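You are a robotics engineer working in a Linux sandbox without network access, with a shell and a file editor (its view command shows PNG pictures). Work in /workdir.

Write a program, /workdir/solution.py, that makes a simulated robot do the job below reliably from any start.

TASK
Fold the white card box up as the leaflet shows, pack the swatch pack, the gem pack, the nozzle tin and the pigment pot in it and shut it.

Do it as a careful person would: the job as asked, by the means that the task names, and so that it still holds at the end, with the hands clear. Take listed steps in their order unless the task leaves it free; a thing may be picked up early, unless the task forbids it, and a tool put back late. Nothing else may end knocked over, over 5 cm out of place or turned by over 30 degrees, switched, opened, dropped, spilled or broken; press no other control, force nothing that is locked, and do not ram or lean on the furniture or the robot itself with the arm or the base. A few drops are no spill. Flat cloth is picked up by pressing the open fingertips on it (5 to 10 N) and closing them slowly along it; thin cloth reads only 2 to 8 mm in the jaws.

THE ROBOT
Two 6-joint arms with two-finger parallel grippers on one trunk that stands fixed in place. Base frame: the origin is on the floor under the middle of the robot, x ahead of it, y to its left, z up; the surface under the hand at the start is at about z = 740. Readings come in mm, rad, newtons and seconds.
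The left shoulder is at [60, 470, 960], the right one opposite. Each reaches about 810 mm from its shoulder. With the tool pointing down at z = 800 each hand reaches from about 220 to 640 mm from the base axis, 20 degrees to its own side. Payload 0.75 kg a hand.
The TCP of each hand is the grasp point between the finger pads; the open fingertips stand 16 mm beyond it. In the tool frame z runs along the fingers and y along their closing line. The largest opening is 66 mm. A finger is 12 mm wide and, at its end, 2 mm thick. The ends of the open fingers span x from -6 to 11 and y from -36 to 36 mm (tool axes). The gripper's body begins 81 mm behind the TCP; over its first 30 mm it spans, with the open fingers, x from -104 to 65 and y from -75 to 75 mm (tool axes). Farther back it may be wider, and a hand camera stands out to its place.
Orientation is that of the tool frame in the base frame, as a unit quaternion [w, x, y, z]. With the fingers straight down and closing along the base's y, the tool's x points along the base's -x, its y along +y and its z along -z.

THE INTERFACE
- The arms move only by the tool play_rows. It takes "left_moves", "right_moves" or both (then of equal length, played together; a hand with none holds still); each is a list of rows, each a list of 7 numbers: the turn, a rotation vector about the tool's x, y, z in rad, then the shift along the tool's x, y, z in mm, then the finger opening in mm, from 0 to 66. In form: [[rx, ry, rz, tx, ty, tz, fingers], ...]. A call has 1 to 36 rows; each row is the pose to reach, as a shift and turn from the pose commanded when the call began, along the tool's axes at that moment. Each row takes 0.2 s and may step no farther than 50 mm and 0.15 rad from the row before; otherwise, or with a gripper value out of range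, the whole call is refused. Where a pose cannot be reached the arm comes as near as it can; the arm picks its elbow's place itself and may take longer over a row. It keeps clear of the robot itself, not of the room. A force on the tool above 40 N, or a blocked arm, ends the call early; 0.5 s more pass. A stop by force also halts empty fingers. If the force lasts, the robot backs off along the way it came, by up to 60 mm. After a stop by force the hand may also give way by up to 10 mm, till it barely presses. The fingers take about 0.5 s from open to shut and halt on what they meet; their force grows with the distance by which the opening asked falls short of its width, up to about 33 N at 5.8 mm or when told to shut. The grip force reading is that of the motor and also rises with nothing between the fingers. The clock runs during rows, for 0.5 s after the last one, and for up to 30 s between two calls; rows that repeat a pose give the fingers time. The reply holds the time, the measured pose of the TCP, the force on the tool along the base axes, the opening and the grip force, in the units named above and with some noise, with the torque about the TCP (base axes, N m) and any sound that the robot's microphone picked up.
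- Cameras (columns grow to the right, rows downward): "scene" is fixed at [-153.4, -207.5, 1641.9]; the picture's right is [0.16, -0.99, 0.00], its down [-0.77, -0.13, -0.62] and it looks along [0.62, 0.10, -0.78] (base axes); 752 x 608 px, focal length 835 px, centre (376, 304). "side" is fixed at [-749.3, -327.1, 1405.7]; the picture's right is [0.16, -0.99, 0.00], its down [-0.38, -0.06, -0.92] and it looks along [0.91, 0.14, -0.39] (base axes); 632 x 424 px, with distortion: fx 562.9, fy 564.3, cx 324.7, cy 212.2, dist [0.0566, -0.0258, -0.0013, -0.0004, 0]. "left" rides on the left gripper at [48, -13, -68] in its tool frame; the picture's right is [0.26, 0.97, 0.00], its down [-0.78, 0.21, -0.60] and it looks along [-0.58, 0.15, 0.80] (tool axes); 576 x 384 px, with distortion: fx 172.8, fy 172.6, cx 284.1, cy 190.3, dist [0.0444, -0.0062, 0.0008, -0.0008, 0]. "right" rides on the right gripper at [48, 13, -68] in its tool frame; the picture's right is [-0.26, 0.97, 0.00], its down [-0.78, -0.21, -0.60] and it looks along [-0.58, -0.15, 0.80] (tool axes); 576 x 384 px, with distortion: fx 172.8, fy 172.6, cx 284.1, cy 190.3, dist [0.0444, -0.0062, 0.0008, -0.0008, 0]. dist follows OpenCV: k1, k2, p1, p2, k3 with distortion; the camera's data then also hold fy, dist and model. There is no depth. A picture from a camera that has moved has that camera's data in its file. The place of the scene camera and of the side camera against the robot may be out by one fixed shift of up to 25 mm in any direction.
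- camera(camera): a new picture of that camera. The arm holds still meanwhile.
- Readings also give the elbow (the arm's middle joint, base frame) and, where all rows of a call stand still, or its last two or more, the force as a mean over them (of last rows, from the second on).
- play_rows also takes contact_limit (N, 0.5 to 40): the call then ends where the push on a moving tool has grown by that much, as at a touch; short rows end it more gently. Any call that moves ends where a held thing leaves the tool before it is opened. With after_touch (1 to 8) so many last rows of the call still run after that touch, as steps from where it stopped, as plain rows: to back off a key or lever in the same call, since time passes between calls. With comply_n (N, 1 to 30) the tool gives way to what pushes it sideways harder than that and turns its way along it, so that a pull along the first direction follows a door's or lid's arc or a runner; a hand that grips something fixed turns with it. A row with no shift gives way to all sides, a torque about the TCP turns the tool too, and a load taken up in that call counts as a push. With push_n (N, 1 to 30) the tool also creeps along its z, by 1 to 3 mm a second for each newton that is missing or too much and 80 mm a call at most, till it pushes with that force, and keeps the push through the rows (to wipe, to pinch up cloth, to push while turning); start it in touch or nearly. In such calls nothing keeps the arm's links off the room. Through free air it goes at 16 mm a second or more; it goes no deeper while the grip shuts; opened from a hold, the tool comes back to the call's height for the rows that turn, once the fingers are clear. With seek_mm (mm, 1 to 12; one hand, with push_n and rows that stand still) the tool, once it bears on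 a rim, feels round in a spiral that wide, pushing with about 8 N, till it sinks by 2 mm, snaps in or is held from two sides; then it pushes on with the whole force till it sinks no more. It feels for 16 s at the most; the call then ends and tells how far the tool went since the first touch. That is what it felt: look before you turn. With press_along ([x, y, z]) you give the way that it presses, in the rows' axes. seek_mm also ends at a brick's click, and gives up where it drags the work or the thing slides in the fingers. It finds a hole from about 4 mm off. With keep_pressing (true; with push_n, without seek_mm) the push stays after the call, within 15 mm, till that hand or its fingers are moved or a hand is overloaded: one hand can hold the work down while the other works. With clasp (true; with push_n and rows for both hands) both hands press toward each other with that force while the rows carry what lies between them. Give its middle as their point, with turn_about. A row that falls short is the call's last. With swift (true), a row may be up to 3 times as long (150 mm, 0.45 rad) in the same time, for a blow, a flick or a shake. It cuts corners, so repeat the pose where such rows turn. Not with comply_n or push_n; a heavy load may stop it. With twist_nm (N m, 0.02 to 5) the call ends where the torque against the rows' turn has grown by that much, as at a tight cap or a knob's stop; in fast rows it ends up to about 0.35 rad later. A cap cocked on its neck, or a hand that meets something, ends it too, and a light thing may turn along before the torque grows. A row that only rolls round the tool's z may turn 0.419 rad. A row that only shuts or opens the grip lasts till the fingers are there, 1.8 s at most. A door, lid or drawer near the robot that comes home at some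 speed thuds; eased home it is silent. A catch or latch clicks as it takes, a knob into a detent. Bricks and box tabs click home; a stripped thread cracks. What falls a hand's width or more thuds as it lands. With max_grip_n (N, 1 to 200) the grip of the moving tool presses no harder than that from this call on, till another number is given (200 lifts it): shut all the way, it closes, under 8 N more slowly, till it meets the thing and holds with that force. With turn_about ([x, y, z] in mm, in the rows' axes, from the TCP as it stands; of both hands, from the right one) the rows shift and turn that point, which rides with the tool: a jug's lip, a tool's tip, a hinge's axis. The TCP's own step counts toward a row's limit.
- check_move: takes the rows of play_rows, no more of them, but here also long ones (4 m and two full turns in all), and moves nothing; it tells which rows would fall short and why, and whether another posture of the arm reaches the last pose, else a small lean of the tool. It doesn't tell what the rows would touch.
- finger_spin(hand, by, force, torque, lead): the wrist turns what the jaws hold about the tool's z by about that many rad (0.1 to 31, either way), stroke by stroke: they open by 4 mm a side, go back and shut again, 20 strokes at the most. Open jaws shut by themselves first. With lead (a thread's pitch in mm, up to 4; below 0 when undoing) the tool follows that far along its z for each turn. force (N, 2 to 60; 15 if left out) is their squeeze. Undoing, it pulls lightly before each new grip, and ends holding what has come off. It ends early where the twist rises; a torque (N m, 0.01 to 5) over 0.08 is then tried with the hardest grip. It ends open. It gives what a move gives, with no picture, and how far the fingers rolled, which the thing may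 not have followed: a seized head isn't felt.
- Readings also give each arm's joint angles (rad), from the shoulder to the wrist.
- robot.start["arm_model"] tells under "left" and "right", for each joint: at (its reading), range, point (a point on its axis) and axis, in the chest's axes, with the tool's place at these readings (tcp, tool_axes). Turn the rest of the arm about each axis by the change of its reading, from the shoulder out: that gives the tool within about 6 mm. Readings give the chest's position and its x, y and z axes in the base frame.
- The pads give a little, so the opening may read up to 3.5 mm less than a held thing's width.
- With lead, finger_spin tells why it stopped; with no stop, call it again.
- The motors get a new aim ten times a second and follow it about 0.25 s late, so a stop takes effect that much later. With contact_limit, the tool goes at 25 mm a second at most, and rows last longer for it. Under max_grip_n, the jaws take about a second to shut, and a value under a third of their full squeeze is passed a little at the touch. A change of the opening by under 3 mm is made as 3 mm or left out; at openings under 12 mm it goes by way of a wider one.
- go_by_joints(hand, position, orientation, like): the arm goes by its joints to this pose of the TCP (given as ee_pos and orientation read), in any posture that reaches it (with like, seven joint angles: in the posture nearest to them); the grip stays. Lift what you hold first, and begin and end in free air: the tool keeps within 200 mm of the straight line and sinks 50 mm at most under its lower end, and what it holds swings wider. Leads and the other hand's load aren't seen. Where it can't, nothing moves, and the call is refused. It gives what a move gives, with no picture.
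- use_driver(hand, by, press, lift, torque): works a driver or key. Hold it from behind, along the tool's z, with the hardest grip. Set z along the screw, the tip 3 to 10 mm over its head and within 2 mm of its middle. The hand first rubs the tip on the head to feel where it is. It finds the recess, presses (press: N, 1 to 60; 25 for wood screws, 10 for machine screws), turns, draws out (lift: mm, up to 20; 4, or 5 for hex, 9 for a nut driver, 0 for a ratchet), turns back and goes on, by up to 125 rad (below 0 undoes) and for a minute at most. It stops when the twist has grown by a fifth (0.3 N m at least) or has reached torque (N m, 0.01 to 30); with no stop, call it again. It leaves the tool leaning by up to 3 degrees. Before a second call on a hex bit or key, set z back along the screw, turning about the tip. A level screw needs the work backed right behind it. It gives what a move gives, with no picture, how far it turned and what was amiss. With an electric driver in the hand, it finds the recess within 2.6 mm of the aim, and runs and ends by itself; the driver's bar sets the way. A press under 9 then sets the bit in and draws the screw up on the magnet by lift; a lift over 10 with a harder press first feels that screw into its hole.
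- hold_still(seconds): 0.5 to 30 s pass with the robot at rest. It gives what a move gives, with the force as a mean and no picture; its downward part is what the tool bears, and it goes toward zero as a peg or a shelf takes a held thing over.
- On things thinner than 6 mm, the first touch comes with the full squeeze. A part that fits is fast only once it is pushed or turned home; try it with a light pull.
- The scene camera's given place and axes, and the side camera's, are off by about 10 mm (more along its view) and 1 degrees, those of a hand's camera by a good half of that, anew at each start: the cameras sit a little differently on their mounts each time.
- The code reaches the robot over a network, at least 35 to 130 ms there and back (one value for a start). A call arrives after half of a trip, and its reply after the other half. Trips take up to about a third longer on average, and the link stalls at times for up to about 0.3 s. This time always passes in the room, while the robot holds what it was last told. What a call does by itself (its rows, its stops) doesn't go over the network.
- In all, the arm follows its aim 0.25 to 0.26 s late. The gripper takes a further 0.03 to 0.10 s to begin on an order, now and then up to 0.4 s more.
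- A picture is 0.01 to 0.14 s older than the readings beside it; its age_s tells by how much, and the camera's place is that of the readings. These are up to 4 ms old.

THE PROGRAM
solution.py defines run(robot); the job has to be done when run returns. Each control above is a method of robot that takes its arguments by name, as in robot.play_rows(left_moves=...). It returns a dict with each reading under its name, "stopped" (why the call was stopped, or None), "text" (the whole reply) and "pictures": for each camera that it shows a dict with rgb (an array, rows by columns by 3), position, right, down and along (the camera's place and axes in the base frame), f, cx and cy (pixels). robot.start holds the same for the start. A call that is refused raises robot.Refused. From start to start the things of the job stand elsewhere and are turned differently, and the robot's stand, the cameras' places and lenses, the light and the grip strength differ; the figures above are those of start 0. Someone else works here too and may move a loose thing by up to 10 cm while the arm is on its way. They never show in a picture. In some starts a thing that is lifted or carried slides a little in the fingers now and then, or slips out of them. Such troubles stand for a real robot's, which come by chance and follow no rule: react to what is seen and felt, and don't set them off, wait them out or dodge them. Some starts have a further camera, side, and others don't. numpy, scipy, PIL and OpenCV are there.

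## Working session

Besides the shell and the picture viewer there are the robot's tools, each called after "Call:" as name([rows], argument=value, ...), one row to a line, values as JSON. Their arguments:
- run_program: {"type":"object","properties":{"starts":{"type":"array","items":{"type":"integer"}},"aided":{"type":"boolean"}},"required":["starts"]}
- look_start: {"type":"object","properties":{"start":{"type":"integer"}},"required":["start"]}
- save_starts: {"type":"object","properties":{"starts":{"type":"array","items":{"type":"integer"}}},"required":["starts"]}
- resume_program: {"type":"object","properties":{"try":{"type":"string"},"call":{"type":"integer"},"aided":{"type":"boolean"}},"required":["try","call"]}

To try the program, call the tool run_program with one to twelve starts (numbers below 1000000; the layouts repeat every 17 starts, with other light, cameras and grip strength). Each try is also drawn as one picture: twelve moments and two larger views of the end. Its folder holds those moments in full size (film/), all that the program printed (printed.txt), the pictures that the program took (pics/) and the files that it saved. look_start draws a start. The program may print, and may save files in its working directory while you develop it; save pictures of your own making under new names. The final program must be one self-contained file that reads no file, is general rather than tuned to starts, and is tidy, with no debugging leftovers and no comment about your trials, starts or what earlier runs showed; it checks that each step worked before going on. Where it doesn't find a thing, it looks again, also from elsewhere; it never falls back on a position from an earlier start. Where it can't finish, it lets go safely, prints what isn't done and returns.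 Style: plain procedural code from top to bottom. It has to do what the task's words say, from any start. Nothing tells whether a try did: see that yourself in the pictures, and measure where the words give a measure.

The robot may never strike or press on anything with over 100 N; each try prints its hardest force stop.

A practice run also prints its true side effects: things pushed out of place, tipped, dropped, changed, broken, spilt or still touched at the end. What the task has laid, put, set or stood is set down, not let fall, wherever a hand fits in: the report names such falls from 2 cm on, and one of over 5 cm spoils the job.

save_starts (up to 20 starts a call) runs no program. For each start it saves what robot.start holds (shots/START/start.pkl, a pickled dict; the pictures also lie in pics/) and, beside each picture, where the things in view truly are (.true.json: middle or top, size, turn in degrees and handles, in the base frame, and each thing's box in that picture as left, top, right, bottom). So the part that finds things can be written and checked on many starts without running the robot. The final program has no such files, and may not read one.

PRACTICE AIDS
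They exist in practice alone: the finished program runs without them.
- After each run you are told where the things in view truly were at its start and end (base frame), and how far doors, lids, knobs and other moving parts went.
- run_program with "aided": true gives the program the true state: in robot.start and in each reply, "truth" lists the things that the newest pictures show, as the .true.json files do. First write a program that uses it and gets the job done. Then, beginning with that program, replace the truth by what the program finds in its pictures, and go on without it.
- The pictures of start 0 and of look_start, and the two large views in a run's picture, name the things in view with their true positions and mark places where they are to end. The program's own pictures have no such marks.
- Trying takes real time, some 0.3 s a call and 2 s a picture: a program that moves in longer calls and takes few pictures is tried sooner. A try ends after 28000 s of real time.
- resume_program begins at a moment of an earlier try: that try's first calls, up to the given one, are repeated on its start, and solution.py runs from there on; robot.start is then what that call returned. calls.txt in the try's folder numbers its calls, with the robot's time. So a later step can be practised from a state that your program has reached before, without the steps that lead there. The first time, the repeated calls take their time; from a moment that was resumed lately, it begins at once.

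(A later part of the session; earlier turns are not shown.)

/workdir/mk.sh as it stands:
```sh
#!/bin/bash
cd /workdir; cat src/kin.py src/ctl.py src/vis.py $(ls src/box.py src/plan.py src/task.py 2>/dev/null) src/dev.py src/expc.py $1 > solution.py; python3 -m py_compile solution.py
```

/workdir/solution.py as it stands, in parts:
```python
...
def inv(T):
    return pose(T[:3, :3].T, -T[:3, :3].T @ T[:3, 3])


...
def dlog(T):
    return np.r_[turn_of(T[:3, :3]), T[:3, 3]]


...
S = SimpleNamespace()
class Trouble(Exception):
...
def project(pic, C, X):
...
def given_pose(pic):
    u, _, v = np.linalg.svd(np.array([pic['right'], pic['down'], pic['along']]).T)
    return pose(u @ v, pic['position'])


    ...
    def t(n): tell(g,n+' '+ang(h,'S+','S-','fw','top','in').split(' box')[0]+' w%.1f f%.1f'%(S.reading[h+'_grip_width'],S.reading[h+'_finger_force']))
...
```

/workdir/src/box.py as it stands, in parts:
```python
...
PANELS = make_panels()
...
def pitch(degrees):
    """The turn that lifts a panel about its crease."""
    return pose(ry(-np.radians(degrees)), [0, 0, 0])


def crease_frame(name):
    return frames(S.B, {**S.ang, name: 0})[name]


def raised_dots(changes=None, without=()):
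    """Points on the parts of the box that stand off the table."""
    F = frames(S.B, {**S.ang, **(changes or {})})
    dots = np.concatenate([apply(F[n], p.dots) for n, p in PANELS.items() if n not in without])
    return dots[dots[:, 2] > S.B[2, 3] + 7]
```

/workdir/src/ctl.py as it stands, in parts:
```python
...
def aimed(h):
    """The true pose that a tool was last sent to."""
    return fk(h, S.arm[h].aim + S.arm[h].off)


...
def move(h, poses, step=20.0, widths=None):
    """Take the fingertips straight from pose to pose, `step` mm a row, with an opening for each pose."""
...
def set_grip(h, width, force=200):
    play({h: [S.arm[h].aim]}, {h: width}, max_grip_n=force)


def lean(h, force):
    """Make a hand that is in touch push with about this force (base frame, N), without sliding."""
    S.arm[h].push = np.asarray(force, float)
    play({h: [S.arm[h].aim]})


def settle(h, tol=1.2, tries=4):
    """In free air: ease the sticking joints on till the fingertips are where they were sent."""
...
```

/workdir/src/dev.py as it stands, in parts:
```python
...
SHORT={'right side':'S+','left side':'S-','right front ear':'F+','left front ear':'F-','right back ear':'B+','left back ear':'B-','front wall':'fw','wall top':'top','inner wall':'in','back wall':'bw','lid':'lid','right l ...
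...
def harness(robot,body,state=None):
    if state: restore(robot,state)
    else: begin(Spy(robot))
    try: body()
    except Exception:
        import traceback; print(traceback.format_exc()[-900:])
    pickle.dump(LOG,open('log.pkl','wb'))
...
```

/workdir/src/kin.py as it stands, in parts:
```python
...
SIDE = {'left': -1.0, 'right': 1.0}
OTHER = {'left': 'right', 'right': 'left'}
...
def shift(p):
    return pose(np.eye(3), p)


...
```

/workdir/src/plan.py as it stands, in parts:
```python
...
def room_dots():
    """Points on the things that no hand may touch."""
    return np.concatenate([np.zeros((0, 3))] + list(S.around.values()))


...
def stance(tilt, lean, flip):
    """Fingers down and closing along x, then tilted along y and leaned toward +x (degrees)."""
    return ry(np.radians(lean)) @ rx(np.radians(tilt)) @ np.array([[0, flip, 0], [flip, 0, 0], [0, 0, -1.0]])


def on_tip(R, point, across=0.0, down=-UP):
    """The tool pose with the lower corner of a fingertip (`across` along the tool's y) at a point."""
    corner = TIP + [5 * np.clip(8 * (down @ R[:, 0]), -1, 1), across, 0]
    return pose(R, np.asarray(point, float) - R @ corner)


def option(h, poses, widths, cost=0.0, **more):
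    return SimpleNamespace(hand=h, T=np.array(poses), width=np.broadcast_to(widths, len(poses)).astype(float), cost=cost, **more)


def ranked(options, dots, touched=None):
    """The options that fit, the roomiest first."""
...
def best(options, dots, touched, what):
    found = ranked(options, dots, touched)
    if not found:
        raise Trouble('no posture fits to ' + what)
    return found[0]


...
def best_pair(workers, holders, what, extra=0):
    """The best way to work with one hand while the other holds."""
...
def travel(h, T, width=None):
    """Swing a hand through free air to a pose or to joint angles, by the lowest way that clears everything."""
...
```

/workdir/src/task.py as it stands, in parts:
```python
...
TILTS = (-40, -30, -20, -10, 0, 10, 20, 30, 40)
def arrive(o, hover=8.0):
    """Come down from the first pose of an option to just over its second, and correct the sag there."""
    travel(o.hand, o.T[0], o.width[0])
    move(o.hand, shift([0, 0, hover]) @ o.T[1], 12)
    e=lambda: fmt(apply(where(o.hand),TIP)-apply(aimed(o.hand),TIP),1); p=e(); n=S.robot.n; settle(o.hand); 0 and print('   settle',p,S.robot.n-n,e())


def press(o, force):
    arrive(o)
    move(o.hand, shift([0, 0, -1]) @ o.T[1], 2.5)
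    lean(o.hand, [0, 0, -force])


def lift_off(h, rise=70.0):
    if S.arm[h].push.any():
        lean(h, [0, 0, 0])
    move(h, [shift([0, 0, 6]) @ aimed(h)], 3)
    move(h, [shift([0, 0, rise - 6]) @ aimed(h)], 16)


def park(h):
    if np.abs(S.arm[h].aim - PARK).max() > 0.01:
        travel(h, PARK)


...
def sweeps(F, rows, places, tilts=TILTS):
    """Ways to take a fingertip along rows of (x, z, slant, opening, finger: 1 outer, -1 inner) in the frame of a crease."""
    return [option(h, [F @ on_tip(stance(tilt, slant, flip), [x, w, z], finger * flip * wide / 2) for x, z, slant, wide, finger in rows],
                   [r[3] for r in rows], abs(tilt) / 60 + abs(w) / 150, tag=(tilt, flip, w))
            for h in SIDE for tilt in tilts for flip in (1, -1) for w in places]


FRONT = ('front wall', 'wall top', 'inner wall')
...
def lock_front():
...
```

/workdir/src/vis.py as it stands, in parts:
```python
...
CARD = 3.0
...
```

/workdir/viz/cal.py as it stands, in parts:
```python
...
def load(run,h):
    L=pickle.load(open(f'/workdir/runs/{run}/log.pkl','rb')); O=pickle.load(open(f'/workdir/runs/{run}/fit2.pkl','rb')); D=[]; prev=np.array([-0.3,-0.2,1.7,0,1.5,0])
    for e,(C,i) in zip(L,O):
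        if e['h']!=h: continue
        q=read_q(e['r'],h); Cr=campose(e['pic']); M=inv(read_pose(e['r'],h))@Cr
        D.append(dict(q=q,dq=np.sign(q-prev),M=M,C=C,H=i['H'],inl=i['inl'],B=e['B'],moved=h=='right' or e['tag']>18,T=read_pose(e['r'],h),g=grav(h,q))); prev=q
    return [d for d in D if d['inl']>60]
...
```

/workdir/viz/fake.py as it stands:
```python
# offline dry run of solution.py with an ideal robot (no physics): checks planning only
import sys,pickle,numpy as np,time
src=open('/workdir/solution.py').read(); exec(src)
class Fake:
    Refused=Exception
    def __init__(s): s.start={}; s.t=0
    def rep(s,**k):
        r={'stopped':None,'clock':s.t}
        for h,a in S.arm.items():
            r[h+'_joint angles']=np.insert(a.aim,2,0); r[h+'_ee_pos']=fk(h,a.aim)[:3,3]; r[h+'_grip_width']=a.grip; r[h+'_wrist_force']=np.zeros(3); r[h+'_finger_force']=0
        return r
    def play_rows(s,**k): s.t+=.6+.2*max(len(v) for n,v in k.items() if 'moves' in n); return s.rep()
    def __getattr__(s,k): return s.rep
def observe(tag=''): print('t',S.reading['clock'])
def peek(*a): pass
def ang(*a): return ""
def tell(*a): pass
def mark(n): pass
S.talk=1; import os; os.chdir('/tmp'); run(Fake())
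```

```bash
cd /workdir && cat src/vis.py; ls viz; python3 -c "
import pickle,numpy as np
np.set_printoptions(precision=1,suppress=True,linewidth=200)
print(pickle.load(open('viz/half.pkl','rb')))"
```

```text
# ---------------------------------------------------------------- pictures

MOUNT = {'left': dpose([-0.5445, -0.4184, 1.2635, 47.6, -12.7, -67.75]), 'right': dpose([-0.4484, -0.5823, 1.7581, 47.6, 12.7, -67.75])}
MOUNT_SD = np.array([0.008, 0.008, 0.008, 4.0, 4.0, 8.0])
FINGER_EDGES = np.array([[15.94, 15.58, -19.42], [8.54, 0.27, 16.44], [-1.37, -0.1, 15.52], [-18.88, 4.57, -34.95]])
OUTLINE = [[(186.2, 0), (186.2, 29.5), (189.2, 31), (189.2, 61), (186.3, 63), (185.9, 80.7), (131, 83.6)],
           [(131.9, 89), (131.9, 127.5), (112, 137.4), (73.2, 137.3), (73.2, 139.3), (-73.2, 139.3), (-73.2, 137.3), (-112, 137.5),
            (-131.9, 127.5), (-131.9, 89)],
           [(-134.9, 83), (-136.8, 91.3), (-144.5, 102.4), (-160.3, 114.5), (-184, 127), (-247.2, 127.1), (-264.6, 83.2), (-271, 82.5),
            (-272, 77.2), (-316.2, 65.6), (-316.2, 0)]]
OUTLINE = [1.005 * np.array(part) for part in OUTLINE]
CARD = 3.0


def project(pic, C, X):
    c = (np.asarray(X, float) - C[:3, 3]) @ C[:3, :3]
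    z = np.maximum(c[..., 2], 1e-3)
    x, y = c[..., 0] / z, c[..., 1] / z
    if pic.get('dist') is not None:
        k1, k2, p1, p2, k3 = pic['dist']
        r2 = np.minimum(x * x + y * y, 6)
        g = 1 + r2 * (k1 + r2 * (k2 + r2 * k3))
        x, y = x * g + 2 * p1 * x * y + p2 * (r2 + 2 * x * x), y * g + p1 * (r2 + 2 * y * y) + 2 * p2 * x * y
    return np.stack([pic['f'] * x + pic['cx'], pic.get('fy', pic['f']) * y + pic['cy']], -1)


def given_pose(pic):
    u, _, v = np.linalg.svd(np.array([pic['right'], pic['down'], pic['along']]).T)
    return pose(u @ v, pic['position'])


def take(cam):
    """A picture with its blue, warmth and brightness planes and the arms' state."""
    pic = dict(S.robot.camera(camera=cam)['pictures'][cam])
    return prepare(pic, cam)


def prepare(pic, cam):
    a = cv2.GaussianBlur(pic['rgb'].astype(np.float32), (0, 0), 0.6)
    pic.update(cam=cam, blue=a[..., 2], warm=(a[..., 0] - a[..., 2]) / (a.sum(2) + 15), light=a.max(2),
               q={h: S.arm[h].q for h in SIDE}, width={h: S.reading[h + '_grip_width'] for h in SIDE})
    return pic


def camera_pose(pic):
    h = pic['cam']
    return fk(h, pic['q'][h] + S.arm[h].off) @ S.arm[h].mount


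def profiles(plane, x, n, reach):
    s = np.arange(-reach - 4, reach + 4.01, 0.5)
    X = x[:, None] + s[None, :, None] * n[:, None]
    return map_coordinates(plane, [X[..., 1] - 0.5, X[..., 0] - 0.5], order=1, cval=np.nan)


def best_step(step, allowed, reach):
    """For each profile, the offset of the strongest allowed step (to a fraction of a pixel) and its size."""
    step = np.nan_to_num(step)
    s = np.arange(-reach, reach + 0.01, 0.5)
    score = np.where(allowed, step, 0) * np.exp(-0.5 * (s / reach) ** 2)
    k, i = np.clip(score.argmax(1), 1, len(s) - 2), np.arange(len(step))
    a, b, c = step[i, k - 1], step[i, k], step[i, k + 1]
    return s[k] + 0.5 * np.clip(0.5 * (a - c) / (a - 2 * b + c - 1e-6), -1, 1), score[i, k]


def solve(miss, x, x0, sd, scale, rounds=3):
    """Robust least squares of the misses with a prior; gives x, its information and the misses."""
    W = np.diag(np.asarray(sd, float) ** -2.0) if np.ndim(sd) == 1 else sd
    for _ in range(rounds):
        r = miss(x)
        J = np.stack([(miss(x + d) - r) / 1e-4 for d in 1e-4 * np.eye(len(x))], 1)
        w = 1 / (1 + (r / scale) ** 2) / (2 * scale) ** 2
        H = J.T @ (J * w[:, None]) + W
        x = x - np.linalg.solve(H, J.T @ (w * r) + W @ (x - x0))
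    return x, H, miss(x)


def finger_points(width):
    P, T = [], []
    parts = [np.linspace(0, 0.95, 14), np.linspace(0.3, 0.7, 3), np.linspace(0.05, 1, 16)][:1 if width < 25 else 3]
    for s in (1, -1):
        for a, b, fractions in zip(FINGER_EDGES, FINGER_EDGES[1:], parts):
            P += [(a + (b - a) * f + [0, width / 2, 0]) * [1, s, 1] for f in fractions]
            T += [unit(b - a) * [s, 1, s]] * len(fractions)
    return np.array(P), np.array(T)


def fit_mount(h, pics):
    """Where a hand's camera truly sits, from the outline of the hand's own fingers."""
    x = np.zeros(6)
    for reach in (35, 25, 15, 8, 4, 2):
        found = []
        for pic in pics:
            P, T = finger_points(pic['width'][h])
            at = project(pic, MOUNT[h] @ dpose(x), P)
            n = unit(project(pic, MOUNT[h] @ dpose(x), P + 0.3 * T) - at)[:, ::-1] * [-1, 1]
            v = profiles(pic['light'], at, n, reach)
            off, size = best_step(v[:, 10:-6] - v[:, 6:-10], (v[:, :-16] < 85) & (v[:, 16:] > 1.8 * v[:, :-16] + 15), reach)
            ok = size > 8
            found.append((pic, P[ok], (at + off[:, None] * n)[ok], n[ok]))
        x, H, r = solve(lambda y: np.concatenate([((project(p, MOUNT[h] @ dpose(y), P) - e) * n).sum(1) for p, P, e, n in found]),
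                        x, np.zeros(6), MOUNT_SD, max(reach / 5, 0.4))
    if (np.abs(r) < 0.6).sum() < 20 * len(pics):
        raise Trouble('the %s camera does not show its fingers' % h)
    return x, H


def outline_points(step=4.0):
    P, T = [], []
    for part in OUTLINE:
        for a, b in zip(part, part[1:]):
            length = np.linalg.norm(b - a)
            for s in np.arange(2.5, length - 2, step) if length > 8 else []:
                p, t = a + (b - a) * s / length, (b - a) / length
                P += [[p[0], p[1], CARD], [p[0], -p[1], CARD]]
                T += [[t[0], t[1], 0], [-t[0], t[1], 0]]
    return np.array(P), np.array(T)


def card_edges(pic, at, n, reach):
    """Steps from white card to bare wood along the normals n."""
    b, c, v = [profiles(pic[k], at, n, reach) for k in ('blue', 'warm', 'light')]
    step = b[:, 6:-10] - b[:, 10:-6]
    allowed = (c[:, :-16] < c[:, 16:] - 0.05) & (c[:, :-16] < 0.13) & (v[:, 16:] > 0.45 * v[:, :-16]) & (v[:, :-16] > 60)
    off, size = best_step(step, allowed & (step > 0.12 * (b[:, 6:-10] + 20)), reach)
    return at + off[:, None] * n, size > 0


def fit_flat(pic, C0, reaches=(30, 20, 12, 8, 5, 3, 2)):
    """The camera's pose in the frame of the flat blank, its information and the count of edge points that agree."""
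    P, T = outline_points()
    x = np.zeros(6)
    for reach in reaches:
        C = C0 @ dpose(x)
        at = project(pic, C, P)
        n = unit(project(pic, C, P + 0.5 * T) - at)[:, ::-1] * [-1, 1]
        e, ok = card_edges(pic, at, n, reach)
        ok &= (P - C[:3, 3]) @ C[:3, 2] > 15
        x, H, r = solve(lambda y: ((project(pic, C0 @ dpose(y), P[ok]) - e[ok]) * n[ok]).sum(1),
                        x, np.zeros(6), [0.08] * 3 + [25] * 3, max(reach / 6, 0.4))
    return C0 @ dpose(x), H, int((np.abs(r) < 0.8).sum())


def see_flat(pic, B):
    """fit_flat from several first guesses."""
    C0 = inv(B) @ camera_pose(pic)
    best = None
    for w in ([0, 0], [0.07, 0], [-0.07, 0], [0, 0.07], [0, -0.07]):
        fit = fit_flat(pic, C0 @ dpose(w + [0, 0, 0, 0]))
        if best is not None and fit[2] > 70 and np.linalg.norm(fit[0][:3, 3] - best[0][:3, 3]) < 1.5:
            return best
        if best is None or fit[2] > best[2]:
            best = fit
    return best


def box_pose(x):
    return pose(rz(x[2]), [x[0], x[1], x[3]])


def calibrate():
    """Joint offsets, camera mounts and the blank's poses that explain all views of the flat blank."""
    count = len(S.places)
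    x0 = np.concatenate([np.r_[np.zeros(6), S.mounts[h][0]] for h in SIDE] + [[740.0]] + [p[:3] for p in S.places])
    x = np.concatenate([np.r_[S.arm[h].off, dlog(inv(MOUNT[h]) @ S.arm[h].mount)] for h in SIDE] + [[S.places[0][3]]] + [p[:3] for p in S.places])
    W = np.diag(np.concatenate([[0.015, 0.006, 0.006, 0.05, 0.05, 0.06] + [1.0] * 6] * 2 + [[1.0]] + [[200.0, 200.0, 1.0]] * count) ** -2.0)
    for k, h in enumerate(SIDE):
        W[12 * k + 6:12 * k + 12, 12 * k + 6:12 * k + 12] = np.linalg.inv(np.linalg.inv(S.mounts[h][1]) + np.diag([0.002] * 3 + [0.3] * 3) ** 2)
    whiten = [np.linalg.inv(np.linalg.cholesky(0.3 * np.linalg.inv(v.H) + np.diag([0.002] * 3 + [0.5] * 3) ** 2)) for v in S.views]

    def miss(y):
        out = []
        for v, L in zip(S.views, whiten):
            k, j = 12 * list(SIDE).index(v.hand), 25 + 3 * v.place
            C = inv(box_pose(np.r_[y[j:j + 3], y[24]])) @ fk(v.hand, v.q + y[k:k + 6]) @ MOUNT[v.hand] @ dpose(y[k + 6:k + 12])
            out.append(L @ dlog(inv(v.C) @ C))
        return np.concatenate(out) / 4
    for scale in (4.0, 1.0, 0.5):
        x, _, r = solve(miss, x, x0, W * (0.125 / scale) ** 2, scale, 2)
    for k, h in enumerate(SIDE):
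        S.arm[h].off, S.arm[h].mount = x[12 * k:12 * k + 6], MOUNT[h] @ dpose(x[12 * k + 6:12 * k + 12])
    S.places = [np.r_[x[25 + 3 * j:28 + 3 * j], x[24]] for j in range(count)]
    S.B = box_pose(S.places[-1])
    return np.sqrt((4 * r.reshape(-1, 6)) ** 2).mean(1)

a.png
an1.py
b.png
blank_tex.png
bundle.py
cal.py
cal2.py
carve.py
common.py
fake.py
feas.py
fing.pkl
fing.py
flat.py
half.pkl
leaf5.png
leaf8.png
lg.py
mont.py
scene0.png
scene1.png
scene2.png
servo.py
show.py
st.py
t.py
[(np.float64(186.1922084474341), np.float64(2.1003672668685331e-10)) (np.float64(186.1620060980022), np.float64(28.999199775405774)) (np.float64(189.15936790195832), np.float64(31.00100400680612))
 (np.float64(189.15504169119606), np.float64(60.00129513647319)) (np.float64(186.44883381737222), np.float64(62.017814435949646)) (np.float64(185.9137232910243), np.float64(80.68723901016227))
 (np.float64(136.36772717288562), np.float64(83.35512346729907)) (np.float64(131.0), np.float64(83.0)) (np.float64(129.5), np.float64(86.0)) None
 (np.float64(131.8885925971705), np.float64(88.52463781767906)) (np.float64(131.87952547121037), np.float64(127.4414997685367)) (np.float64(111.9508821459072), np.float64(137.43645606206545))
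 (np.float64(73.20880741406657), np.float64(137.18971521594557)) (np.float64(73.16284338074851), np.float64(139.32008188696827)) (np.float64(-73.2245556401757), np.float64(139.3497144492103))
 (np.float64(-73.20542753016291), np.float64(137.31181790083008)) (np.float64(-111.93937679092227), np.float64(137.5745360755022)) (np.float64(-131.89067064085492), np.float64(127.55989104884165))
 (np.float64(-131.88106820589664), np.float64(88.47854649503887)) None (np.float64(-134.9083634140227), np.float64(83.02096618943749)) (np.float64(-136.76395557558368), np.float64(91.29083855427524))
 (np.float64(-144.5179379372734), np.float64(102.36268132313104)) (np.float64(-160.2706231401769), np.float64(114.4859679029319)) (np.float64(-184.03093203309692), np.float64(126.97569791577672))
 (np.float64(-247.2461213116134), np.float64(127.06076708904381)) (np.float64(-264.5603155005023), np.float64(83.22045408225654)) (np.float64(-271.0), np.float64(82.5))
 (np.float64(-272.0471790618907), np.float64(77.18632170715215)) (np.float64(-316.15557858656166), np.float64(65.57112134895247)) (np.float64(-316.1301503654714), np.float64(1.5745683755887708e-09))]
```

```bash
cd /workdir && cat > viz/t.py <<'EOF'
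import pickle,json,cv2,numpy as np,glob
exec(open('solution.py').read())
n,d=pickle.load(open('runs/011_start8/state_cal.pkl','rb')); vars(S).update(d)
fs=sorted(glob.glob('runs/011_start8/pics/0*_left.png'))[1:]
out=[]
for f in fs:
    pic=json.load(open(f[:-4]+'.json')); pic['rgb']=cv2.imread(f)[...,::-1]
    a = cv2.GaussianBlur(pic['rgb'].astype(np.float32), (0, 0), 0.6)
    pic.update(blue=a[..., 2], warm=(a[..., 0] - a[..., 2]) / (a.sum(2) + 15), light=a.max(2))
    C0=inv(S.B)@given_pose(pic)
    v=min([v for v in S.views if v.hand=='left'],key=lambda v:np.linalg.norm(dlog(inv(v.C)@C0)*[100,100,100,1,1,1]))
    for s in (1,-1):
        U,V=np.meshgrid(np.arange(105,155,.125),np.arange(70,100,.125))
        p=project(pic,v.C,np.stack([U,s*V,0*U+3],-1)).astype(np.float32)-.5
        im=cv2.remap(cv2.imread(f),p[...,0],p[...,1],cv2.INTER_CUBIC)
        for vv in (80,85,90): cv2.line(im,(0,int((vv-70)*8)),(14,int((vv-70)*8)),(0,0,255)); cv2.line(im,(385,int((vv-70)*8)),(399,int((vv-70)*8)),(0,0,255))
        for uu in (129.5,136.3): cv2.line(im,(int((uu-105)*8),0),(int((uu-105)*8),30),(0,0,255))
        out.append((np.linalg.norm(v.C[:3,3]-[130,s*85,0]),im))
out=[i for _,i in sorted(out,key=lambda t:t[0])][:9]
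cv2.imwrite('viz/a.png',np.vstack([np.hstack(out[i:i+3]) for i in (0,3,6)]))
EOF
python3 viz/t.py
```

```text
(no output)
```

View /workdir/viz/a.png

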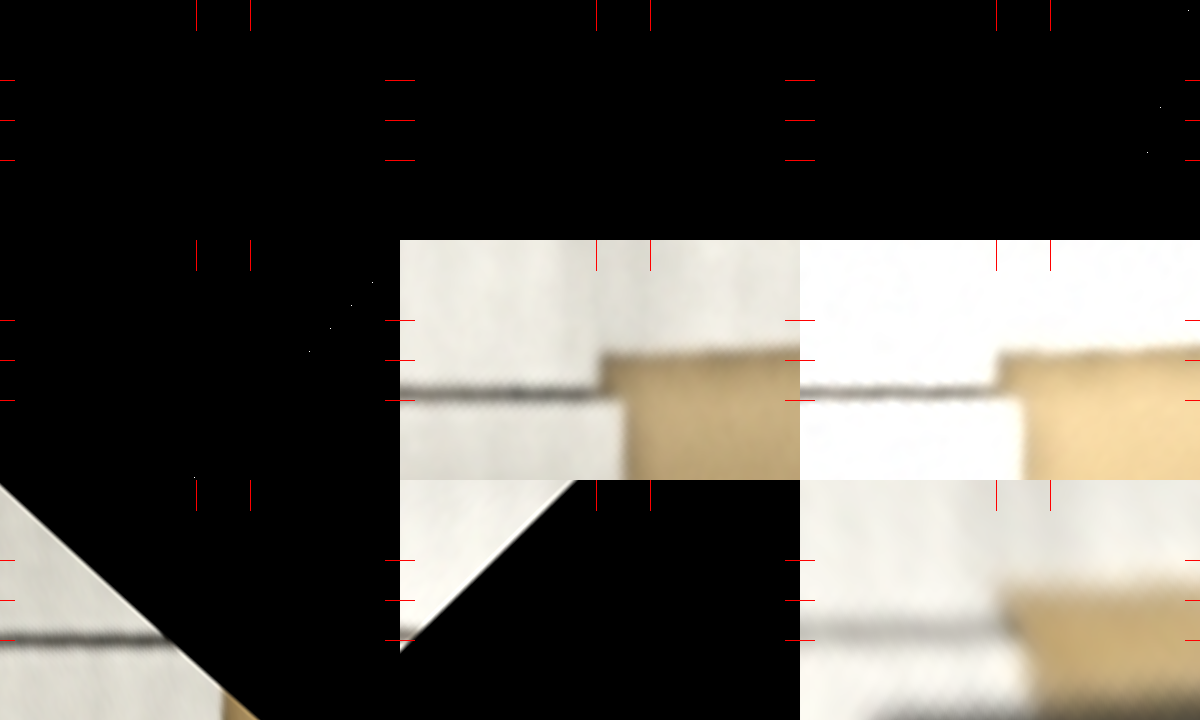

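```bash
cd /workdir && cat > src/exp8.py <<'EOF'
def body():
    h,g='left','right'
    def t(n): tell(g,n+' '+ang(h,'S+','S-','fw','top','in').split(' box')[0]+' | '+ang(g,'S+','S-').split(' box')[0]+' w%.1f f%.1f'%(S.reading[h+'_grip_width'],S.reading[h+'_finger_force']))
    over=aimed(g)
    set_grip(h,0,3); t('3')
    lift_off(g,40)
    for name in ('right side','left side'):
        F=crease_frame(name)
        opts=[o for s in (0,10,-10) for o in sweeps(F,[(-14,100,s,30,-1),(-14,44,s,30,-1),(2.5,44,s,30,-1)],(-50,-25,0,25,50)) if o.hand==g]
        opts=ranked(opts,np.concatenate([raised_dots(without=[name]),room_dots()]))
        o=best_pair([option(h,[aimed(h)],10,score=0,tag=0,margins=0)],opts,'x',1)[1]; print(o.tag)
        arrive(o,0); move(g,o.T[2],2); t('push'); move(g,o.T[1],5); lift_off(g,50)
    travel(g,shift([0,0,30])@over,0); move(g,over,10); settle(g); mark('over'); t('over')
    move(g,shift([0,0,-9])@over,2.5)
    for f,p in ((12,3),(20,3),(30,3),(30,8)):
        lean(g, [0, 0, -f]); set_grip(h,0,p); S.robot.hold_still(seconds=2); t('%d %d'%(f,p))
    lift_off(g); t('off')
    lean(h, [0, 0, 0])
    set_grip(h, 20); t('20')
def run(robot): harness(robot,body,'/workdir/runs/041_start8/state_over.pkl')
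EOF
./mk.sh src/exp8.py; python3 viz/fake.py | tail -20
```

```text
  pair x left 0 0 hold [-50.  103.8  42.9] [-0.  -0.2 -1. ] 30.0 [49.2 99.8 39.2 28. ] gap 50
(0, -1, 50)
  pair x left 0 0 hold [ -46.2 -104.    48.7] [ 0.6  0.  -0.8] 30.0 [24.8 34.2 99.   9.9] gap 28
(40, 1, -50)
```

Call:
resume_program(try="041_start8", call=460, aided=true)

```text
start 8: the program ran to its end; ended at 872 s after 60 calls; force stops 0; side effects: kit box front is still touched; kit box inner is still touched; picture: runs/042_start8/film.png
truly, at the start (base frame, mm): white card box middle [451.0, -26.0, 741.0], turned -178.0 degrees; swatch pack middle [340.0, 253.0, 750.0], turned -175.0 degrees; white card box inside top [451.0, -28.0, 743.0], turned -178.0 degrees; gem pack middle [545.0, 210.0, 750.0], turned -103.0 degrees; nozzle tin middle [527.0, 305.0, 750.0], turned 120.0 degrees; pigment pot middle [620.0, 288.0, 751.0], turned -149.0 degrees; white card box right side middle [338.0, -31.0, 741.0], turned to -0.0 degrees (shut 90.0, open 0.0); white card box right back ear middle [343.0, -133.0, 741.0], turned to 0.0 degrees (shut 90.0, open 0.0); white card box right front ear middle [334.0, 72.0, 741.0], turned to -0.0 degrees (shut 90.0, open 0.0); white card box back wall middle [456.0, -129.0, 741.0], turned to -0.0 degrees (shut 90.0, open 0.0); white card box front wall middle [447.0, 77.0, 741.0], turned to -0.0 degrees (shut 90.0, open 0.0); white card box wall top middle [446.0, 107.0, 741.0], turned to -0.0 degrees (shut 90.0, open 0.0); white card box inner wall middle [445.0, 137.0, 741.0], turned to -0.0 degrees (shut 90.0, open 0.0); white card box right lid wing middle [358.0, -234.0, 741.0], turned to 0.0 degrees (shut 90.0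, open 0.0); white card box left side middle [564.0, -21.0, 741.0], turned to -0.0 degrees (shut 90.0, open 0.0); white card box lid middle [460.0, -227.0, 741.0], turned to 0.0 degrees (shut 90.0, open 0.0)
truly, at the end (base frame, mm): white card box middle [426.0, 22.0, 742.0], turned -172.0 degrees; swatch pack middle [340.0, 253.0, 750.0], turned -175.0 degrees; white card box inside top [427.0, 20.0, 743.0], turned -172.0 degrees; gem pack middle [545.0, 210.0, 750.0], turned -103.0 degrees; nozzle tin middle [527.0, 305.0, 750.0], turned 120.0 degrees; pigment pot middle [620.0, 288.0, 751.0], turned -149.0 degrees; white card box left front ear middle [473.0, 102.0, 767.0], turned to 89.6 degrees (shut 90.0, open 0.0); white card box inner wall middle [418.0, 85.0, 773.0], turned to 106.4 degrees (shut 90.0, open 0.0); white card box front wall middle [416.0, 98.0, 768.0], turned to 88.9 degrees (shut 90.0, open 0.0); white card box wall top middle [417.0, 96.0, 796.0], turned to 57.1 degrees (shut 90.0, open 0.0); white card box left side middle [511.0, 33.0, 768.0], turned to 91.6 degrees (shut 90.0, open 0.0); white card box right front ear middle [361.0, 87.0, 767.0], turned to 89.6 degrees (shut 90.0, open 0.0); white card box right side middle [341.0, 11.0, 768.0], turned to 91.6 degrees (shut 90.0, open 0.0); white card box left back ear middle [492.0, -42.0, 767.0], turned to 92.8 degrees (shut 90.0, open 0.0); white card box right back ear middle [380.0, -62.0, 767.0], turned to 82.8 degrees (shut 90.0, open 0.0); white card box back wall middle [440.0, -80.0, 741.0], turned to -0.0 degrees (shut 90.0, open 0.0)
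truly, parts that move: white card box right side turns from 90 (shut) to 0 (open) degrees: -0 at the start, -0 to 91.9 on the way, 91.6 at the end; white card box right back ear turns from 90 (shut) to 0 (open) degrees: 0 at the start, 0 to 89.6 on the way, 82.8 at the end; white card box right front ear turns from 90 (shut) to 0 (open) degrees: -0 at the start, -0 to 90.2 on the way, 89.6 at the end; white card box back wall turns from 90 (shut) to 0 (open) degrees: -0 at the start, -1.1 to -0 on the way, -0 at the end; white card box front wall turns from 90 (shut) to 0 (open) degrees: -0 at the start, -0 to 90.6 on the way, 88.9 at the end; white card box wall top turns from 90 (shut) to 0 (open) degrees: -0 at the start, -0 to 71.3 on the way, 57.1 at the end; white card box inner wall turns from 90 (shut) to 0 (open) degrees: -0 at the start, -0 to 137.3 on the way, 106.4 at the end; white card box right lid wing turns from 90 (shut) to 0 (open) degrees: 0 at the start, 0 to 0.1 on the way, 0.1 at the end
  3 S+=91.7 S-=91.7 fw=90.5 top=59.0 in=119.8 | S+=91.7 S-=91.7 w9.0 f4.7 r 71,63,63 miss 0.9,0.6,-3.3 F 2,-1,0 w0
(0, -1, 50)
  push S+=91.6 S-=91.7 fw=90.5 top=58.9 in=119.6 | S+=91.6 S-=91.7 w9.5 f3.3 r -50,101,45 miss 0.1,-3.0,2.3 F 6,-6,-3 w30
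(40, 1, -50)
  push S+=91.6 S-=91.7 fw=90.5 top=58.7 in=119.7 | S+=91.6 S-=91.7 w9.5 f3.2 r -42,-103,50 miss 4.2,1.0,1.2 F -5,10,1 w30
== mark over call 488 t 847.7
  over S+=91.6 S-=91.7 fw=90.5 top=58.6 in=119.8 | S+=91.6 S-=91.7 w9.5 f3.8 r 71,62,67 miss 0.5,0.3,0.8 F 2,0,1 w0
  12 3 S+=91.6 S-=91.6 fw=90.2 top=65.2 in=114.6 | S+=91.6 S-=91.6 w9.2 f1.8 r 71,62,59 miss 1.0,0.4,1.2 F 1,-1,17 w0
  20 3 S+=91.6 S-=91.6 fw=90.0 top=69.4 in=110.6 | S+=91.6 S-=91.6 w9.2 f2.8 r 71,63,58 miss 0.7,0.6,0.3 F -5,1,23 w0
  30 3 S+=91.6 S-=91.6 fw=89.9 top=71.1 in=108.6 | S+=91.6 S-=91.6 w9.2 f2.7 r 71,63,57 miss 0.9,0.5,-0.0 F 3,-1,36 w0
  30 8 S+=91.6 S-=91.6 fw=89.9 top=71.3 in=108.7 | S+=91.6 S-=91.6 w9.0 f6.6 r 71,63,57 miss 0.9,0.5,-0.1 F -0,0,36 w0
  off S+=91.6 S-=91.6 fw=90.0 top=68.9 in=111.1 | S+=91.6 S-=91.6 w9.0 f6.4 r 74,64,131 miss 3.4,1.7,3.3 F -0,-0,-3 w0
  20 S+=91.6 S-=91.6 fw=88.9 top=57.1 in=106.4 | S+=91.6 S-=91.6 w20.2 f1.1 r 74,64,134 miss 3.5,1.9,6.1 F 4,-2,-2 w0
```

```bash
cd /workdir && cat > src/exp8.py <<'EOF'
def body():
    lift_off('right'); observe(); lock_front()
def run(robot): harness(robot,body,'/workdir/runs/033_start8/state_front1.pkl')
EOF
./mk.sh src/exp8.py; python3 viz/fake.py | tail -20
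```

```text
t 3.6
  pair lock the front wall left (10, 1, -35) [34.  76.9 99.  34.5] hold [70.5 62.  58.5] [-0.  -0.6 -0.8] 0.0 [39.9 69.3 27.2 99. ] gap 42
  pair roll the front wall left (10, 1, -35) [34.  76.9 99.  34.5] hold [-30.3  42.5   3.7] [ 0.1 -0.  -1. ] 26.0 [48.4 68.3 99.   6.6] gap 12
```

Call:
resume_program(try="033_start8", call=364, aided=true)

```text
start 8: the program ran to its end; ended at 751 s after 53 calls; force stops 0; side effects: none; picture: runs/043_start8/film.png
truly, at the start (base frame, mm): white card box middle [451.0, -26.0, 741.0], turned -178.0 degrees; swatch pack middle [340.0, 253.0, 750.0], turned -175.0 degrees; white card box inside top [451.0, -28.0, 743.0], turned -178.0 degrees; gem pack middle [545.0, 210.0, 750.0], turned -103.0 degrees; nozzle tin middle [527.0, 305.0, 750.0], turned 120.0 degrees; pigment pot middle [620.0, 288.0, 751.0], turned -149.0 degrees; white card box right side middle [338.0, -31.0, 741.0], turned to -0.0 degrees (shut 90.0, open 0.0); white card box right back ear middle [343.0, -133.0, 741.0], turned to 0.0 degrees (shut 90.0, open 0.0); white card box right front ear middle [334.0, 72.0, 741.0], turned to -0.0 degrees (shut 90.0, open 0.0); white card box back wall middle [456.0, -129.0, 741.0], turned to -0.0 degrees (shut 90.0, open 0.0); white card box front wall middle [447.0, 77.0, 741.0], turned to -0.0 degrees (shut 90.0, open 0.0); white card box wall top middle [446.0, 107.0, 741.0], turned to -0.0 degrees (shut 90.0, open 0.0); white card box inner wall middle [445.0, 137.0, 741.0], turned to -0.0 degrees (shut 90.0, open 0.0); white card box right lid wing middle [358.0, -234.0, 741.0], turned to 0.0 degrees (shut 90.0, open 0.0); white card box left side middle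 [564.0, -21.0, 741.0], turned to -0.0 degrees (shut 90.0, open 0.0); white card box lid middle [460.0, -227.0, 741.0], turned to 0.0 degrees (shut 90.0, open 0.0)
truly, at the end (base frame, mm): white card box middle [420.0, 20.0, 742.0], turned -173.0 degrees; swatch pack middle [340.0, 253.0, 750.0], turned -175.0 degrees; white card box inside top [420.0, 19.0, 743.0], turned -173.0 degrees; gem pack middle [545.0, 210.0, 750.0], turned -103.0 degrees; nozzle tin middle [527.0, 305.0, 750.0], turned 120.0 degrees; pigment pot middle [620.0, 288.0, 751.0], turned -149.0 degrees; white card box left front ear middle [468.0, 100.0, 768.0], turned to 89.6 degrees (shut 90.0, open 0.0); white card box front wall middle [410.0, 97.0, 768.0], turned to 89.5 degrees (shut 90.0, open 0.0); white card box inner wall middle [411.0, 90.0, 769.0], turned to 90.4 degrees (shut 90.0, open 0.0); white card box wall top middle [411.0, 93.0, 795.0], turned to 88.8 degrees (shut 90.0, open 0.0); white card box left side middle [506.0, 31.0, 768.0], turned to 89.2 degrees (shut 90.0, open 0.0); white card box right front ear middle [353.0, 86.0, 768.0], turned to 89.6 degrees (shut 90.0, open 0.0); white card box right side middle [333.0, 10.0, 768.0], turned to 89.2 degrees (shut 90.0, open 0.0); white card box left back ear middle [486.0, -48.0, 768.0], turned to 84.3 degrees (shut 90.0, open 0.0); white card box right back ear middle [372.0, -62.0, 768.0], turned to 85.4 degrees (shut 90.0, open 0.0); white card box back wall middle [432.0, -82.0, 742.0], turned to -0.1 degrees (shut 90.0, open 0.0)
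truly, parts that move: white card box right side turns from 90 (shut) to 0 (open) degrees: -0 at the start, -0 to 146.6 on the way, 89.2 at the end; white card box right back ear turns from 90 (shut) to 0 (open) degrees: 0 at the start, -27.9 to 150.2 on the way, 85.4 at the end; white card box right front ear turns from 90 (shut) to 0 (open) degrees: -0 at the start, -27.9 to 145.5 on the way, 89.6 at the end; white card box back wall turns from 90 (shut) to 0 (open) degrees: -0 at the start, -2.1 to 0.4 on the way, -0.1 at the end; white card box front wall turns from 90 (shut) to 0 (open) degrees: -0 at the start, -0.5 to 91.7 on the way, 89.5 at the end; white card box wall top turns from 90 (shut) to 0 (open) degrees: -0 at the start, -0 to 90.4 on the way, 88.8 at the end; white card box inner wall turns from 90 (shut) to 0 (open) degrees: -0 at the start, -0 to 120.6 on the way, 90.4 at the end; white card box right lid wing turns from 90 (shut) to 0 (open) degrees: 0 at the start, 0 to 0.1 on the way, 0.1 at the end
[370]  t=682: [ 419.   19. -263.] S+=84 S-=84 F+=82 F-=84 B+=85 B-=84 fw=45 top=1 in=19 bw=0
  rolled S+=84.6 S-=84.6 fw=90.6 top=36.1 in=104.0 w21.5 f22.5 r -30,43,3 miss 0.3,0.2,0.4 F -2,-1,20 w26
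  pinched S+=87.6 S-=87.7 fw=90.5 top=58.7 in=120.6 w18.5 f20.3 r -30,43,3 miss 0.3,0.2,0.4 F -3,3,24 w26
  leaned S+=87.7 S-=87.8 fw=90.5 top=60.0 in=119.5 w8.0 f22.2 r -30,42,3 miss 0.3,-0.4,0.5 F -0,-1,23 w26
== mark over call 397 t 730.2
   ## 400 heard click, click
  20 10 S+=89.0 S-=89.0 fw=89.6 top=87.2 in=93.3 w9.5 f9.3 r 72,62,56 miss 1.6,0.3,-1.3 F 1,3,24 w0
  28 6 S+=89.2 S-=89.2 fw=89.5 top=90.3 in=90.2 w9.2 f5.8 r 72,62,56 miss 1.3,0.4,-2.0 F -4,2,29 w0
  28 3 S+=89.2 S-=89.2 fw=89.5 top=90.4 in=90.1 w9.5 f2.7 r 72,62,56 miss 1.5,0.4,-1.9 F -5,3,31 w0
  off S+=89.2 S-=89.2 fw=89.5 top=90.4 in=90.1 w9.2 f2.9 r 75,62,132 miss 4.6,0.3,4.7 F -1,0,-3 w0
  20 S+=89.2 S-=89.2 fw=89.5 top=88.8 in=90.4 w20.2 f0.0 r 75,62,133 miss 4.7,0.0,5.6 F 1,0,-3 w0
```

```bash
cd /workdir
cat > src/exp8.py <<'EOF'
def nip(name,roll=48,spots=(0,-20,20)):
    F, length, options = crease_frame(name), PANELS[name].length, []
    edge=length*np.cos(np.radians(S.ang[name]))+1.5*np.sin(np.radians(S.ang[name]))
    wide, steps = min(edge + 13, 66), np.linspace(0, roll, 4)
    for tilt in TILTS:
        for flip in (1, -1):
            for w in spots:
                start = on_tip(stance(tilt, 1, flip), [edge + 5 - wide, w, CARD / 2], -flip * wide / 2)
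                poses = [F @ shift([0, 0, 70]) @ start] + [F @ pitch(a) @ start for a in steps]
                options += [option(h, poses, wide, abs(tilt) / 100 + abs(w) / 300, tag=(tilt, flip, w)) for h in SIDE]
    o = best(options, np.concatenate([raised_dots(without=[name]), room_dots()]), None, 'crease the ' + name)
    h = o.hand
    def t(n): tell(h,n+' '+ang(h,SHORT[name],'lid','bw'))
    print('  nip', name, h, o.tag, o.margins)
    park(OTHER[h])
    press(o, 18)
    set_grip(h, 0, 11); t('nipped')
    move(h, [shift([0, 0, -1]) @ T for T in o.T[2:]], 3)
    S.robot.hold_still(seconds=4); t('rolled')
    lean(h, [0, 0, -6])
    set_grip(h, 66)
    lift_off(h); observe()
def body():
    h,g='left','right'
    move(g,shift([0,0,-9])@aimed(g),2.5)
    lean(g, [0, 0, -20]); set_grip(h,0,10); S.robot.hold_still(seconds=2)
    lift_off(g); lean(h, [0, 0, 0]); set_grip(h, 30); lift_off(h); observe(); mark('locked')
    for k in range(4): nip('lid flap')
    mark('flap')
def run(robot): harness(robot,body,'/workdir/runs/043_start8/state_over.pkl')
EOF
./mk.sh src/exp8.py; python3 viz/fake.py | tail -20
```

```text
t 10.999999999999998
  nip lid flap right (0, -1, 0) [51.2 14.6 99.  49.8]
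t 31.6
  nip lid flap right (0, -1, 0) [51.2 14.6 99.  49.8]
t 47.79999999999999
  nip lid flap right (0, -1, 0) [51.2 14.6 99.  49.8]
t 63.99999999999998
  nip lid flap right (0, -1, 0) [51.2 14.6 99.  49.8]
t 80.19999999999996
```

Call:
resume_program(try="043_start8", call=397, aided=true)

```text
start 8: the program ran to its end; ended at 879 s after 86 calls; force stops 0; side effects: none; picture: runs/044_start8/film.png
truly, at the start (base frame, mm): white card box middle [451.0, -26.0, 741.0], turned -178.0 degrees; swatch pack middle [340.0, 253.0, 750.0], turned -175.0 degrees; white card box inside top [451.0, -28.0, 743.0], turned -178.0 degrees; gem pack middle [545.0, 210.0, 750.0], turned -103.0 degrees; nozzle tin middle [527.0, 305.0, 750.0], turned 120.0 degrees; pigment pot middle [620.0, 288.0, 751.0], turned -149.0 degrees; white card box right side middle [338.0, -31.0, 741.0], turned to -0.0 degrees (shut 90.0, open 0.0); white card box right back ear middle [343.0, -133.0, 741.0], turned to 0.0 degrees (shut 90.0, open 0.0); white card box right front ear middle [334.0, 72.0, 741.0], turned to -0.0 degrees (shut 90.0, open 0.0); white card box back wall middle [456.0, -129.0, 741.0], turned to -0.0 degrees (shut 90.0, open 0.0); white card box front wall middle [447.0, 77.0, 741.0], turned to -0.0 degrees (shut 90.0, open 0.0); white card box wall top middle [446.0, 107.0, 741.0], turned to -0.0 degrees (shut 90.0, open 0.0); white card box inner wall middle [445.0, 137.0, 741.0], turned to -0.0 degrees (shut 90.0, open 0.0); white card box right lid wing middle [358.0, -234.0, 741.0], turned to 0.0 degrees (shut 90.0, open 0.0); white card box left side middle [564.0, -21.0, 741.0], turned to -0.0 degrees (shut 90.0, open 0.0); white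 card box lid middle [460.0, -227.0, 741.0], turned to 0.0 degrees (shut 90.0, open 0.0)
truly, at the end (base frame, mm): white card box middle [403.0, 47.0, 742.0], turned -172.0 degrees; swatch pack middle [340.0, 253.0, 750.0], turned -175.0 degrees; gem pack middle [545.0, 210.0, 750.0], turned -103.0 degrees; nozzle tin middle [527.0, 305.0, 750.0], turned 120.0 degrees; pigment pot middle [620.0, 288.0, 751.0], turned -149.0 degrees; white card box lid flap middle [444.0, -228.0, 763.0], turned to 77.9 degrees (shut 90.0, open 0.0); white card box lid middle [433.0, -152.0, 741.0], turned to 0.0 degrees (shut 90.0, open 0.0); white card box left lid wing middle [534.0, -141.0, 742.0], turned to 0.3 degrees (shut 90.0, open 0.0); white card box right lid wing middle [332.0, -171.0, 742.0], turned to 0.4 degrees (shut 90.0, open 0.0); white card box back wall middle [418.0, -55.0, 742.0], turned to -0.1 degrees (shut 90.0, open 0.0); white card box left back ear middle [472.0, -20.0, 769.0], turned to 83.9 degrees (shut 90.0, open 0.0); white card box right back ear middle [357.0, -37.0, 769.0], turned to 85.1 degrees (shut 90.0, open 0.0); white card box left side middle [489.0, 59.0, 768.0], turned to 89.0 degrees (shut 90.0, open 0.0); white card box right side middle [317.0, 34.0, 768.0], turned to 89.0 degrees (shut 90.0, open 0.0); white card box inner wall middle [393.0, 116.0, 769.0], turned to 93.4 degrees (shut 90.0, open 0.0); white card box wall top middle [392.0, 119.0, 795.0], turned to 85.8 degrees (shut 90.0, open 0.0)
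truly, parts that move: white card box right side turns from 90 (shut) to 0 (open) degrees: -0 at the start, -0 to 89.1 on the way, 89 at the end; white card box right back ear turns from 90 (shut) to 0 (open) degrees: 0 at the start, 0 to 85.4 on the way, 85.1 at the end; white card box right front ear turns from 90 (shut) to 0 (open) degrees: -0 at the start, -0 to 103.6 on the way, 89.6 at the end; white card box back wall turns from 90 (shut) to 0 (open) degrees: -0 at the start, -0.6 to -0 on the way, -0.1 at the end; white card box front wall turns from 90 (shut) to 0 (open) degrees: -0 at the start, -0 to 91.7 on the way, 89.5 at the end; white card box wall top turns from 90 (shut) to 0 (open) degrees: -0 at the start, -0 to 87.4 on the way, 85.8 at the end; white card box inner wall turns from 90 (shut) to 0 (open) degrees: -0 at the start, -0 to 120.6 on the way, 93.4 at the end; white card box right lid wing turns from 90 (shut) to 0 (open) degrees: 0 at the start, 0 to 0.4 on the way, 0.4 at the end
   ## 400 heard click, click
[411]  t=744: [ 419.   19. -263.] S+=89 S-=89 F+=89 F-=89 B+=85 B-=84 fw=89 top=85 in=93 bw=0 lid=0
== mark locked call 411 t 743.8
  nip lid flap right (0, -1, 0) [51.1 14.5 99.  48.9]
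  nipped bw=-0.1 lid=0.1 flap=1.0 box 419 19 742 -173 r -290,1,2 miss 3.4,1.0,1.1 F 0,1,24 w52
  rolled bw=-0.1 lid=0.1 flap=50.0 box 419 19 742 -173 r -287,1,20 miss -0.8,0.5,3.3 F -6,9,26 w42
[430]  t=780: [ 416.   25. -263.] S+=89 S-=89 B+=85 B-=84 top=85 bw=0 lid=0 W+=0 W-=0 flap=25
  nip lid flap right (0, -1, 0) [48.9 13.2 99.  47. ]
  nipped bw=-0.0 lid=-0.0 flap=25.2 box 416 25 742 -173 r -287,1,2 miss 4.7,0.7,0.9 F 2,-1,22 w46
  rolled bw=-0.0 lid=-0.0 flap=75.8 box 416 26 742 -173 r -283,0,18 miss 1.6,0.3,2.5 F -3,6,23 w36
[448]  t=813: [ 414.   29. -263.] S+=89 S-=89 B+=85 B-=84 top=85 bw=0 lid=0 W+=0 W-=0 flap=43
  nip lid flap right (0, 1, 0) [49.2 10.4 99.  46.5]
  nipped bw=-0.0 lid=0.0 flap=79.3 box 412 25 742 -173 r -274,2,3 miss 14.3,2.0,1.3 F 8,-1,22 w13
  rolled bw=-0.0 lid=0.0 flap=128.9 box 412 22 742 -173 r -277,2,5 miss 5.1,2.5,-7.2 F 0,1,14 w3
[466]  t=848: [ 409.   37. -262.] S+=89 S-=89 B+=85 B-=84 top=85 in=93 bw=0 lid=0 W+=0 W-=0 flap=74
  nip lid flap right (0, 1, 0) [40.6  3.  99.  39.8]
  nipped bw=-0.0 lid=-0.0 flap=89.1 box 409 35 742 -172 r -272,1,3 miss 5.5,0.9,1.3 F 4,2,24 w5
  rolled bw=-0.0 lid=-0.0 flap=132.2 box 409 35 742 -172 r -271,1,5 miss 4.0,0.7,-0.1 F 1,3,19 w2
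[483]  t=879: [ 403.   47. -262.] S+=89 S-=89 B+=85 B-=83 top=85 in=93 bw=0 lid=0 W+=0 W-=0 flap=77
== mark flap call 483 t 879.1
```

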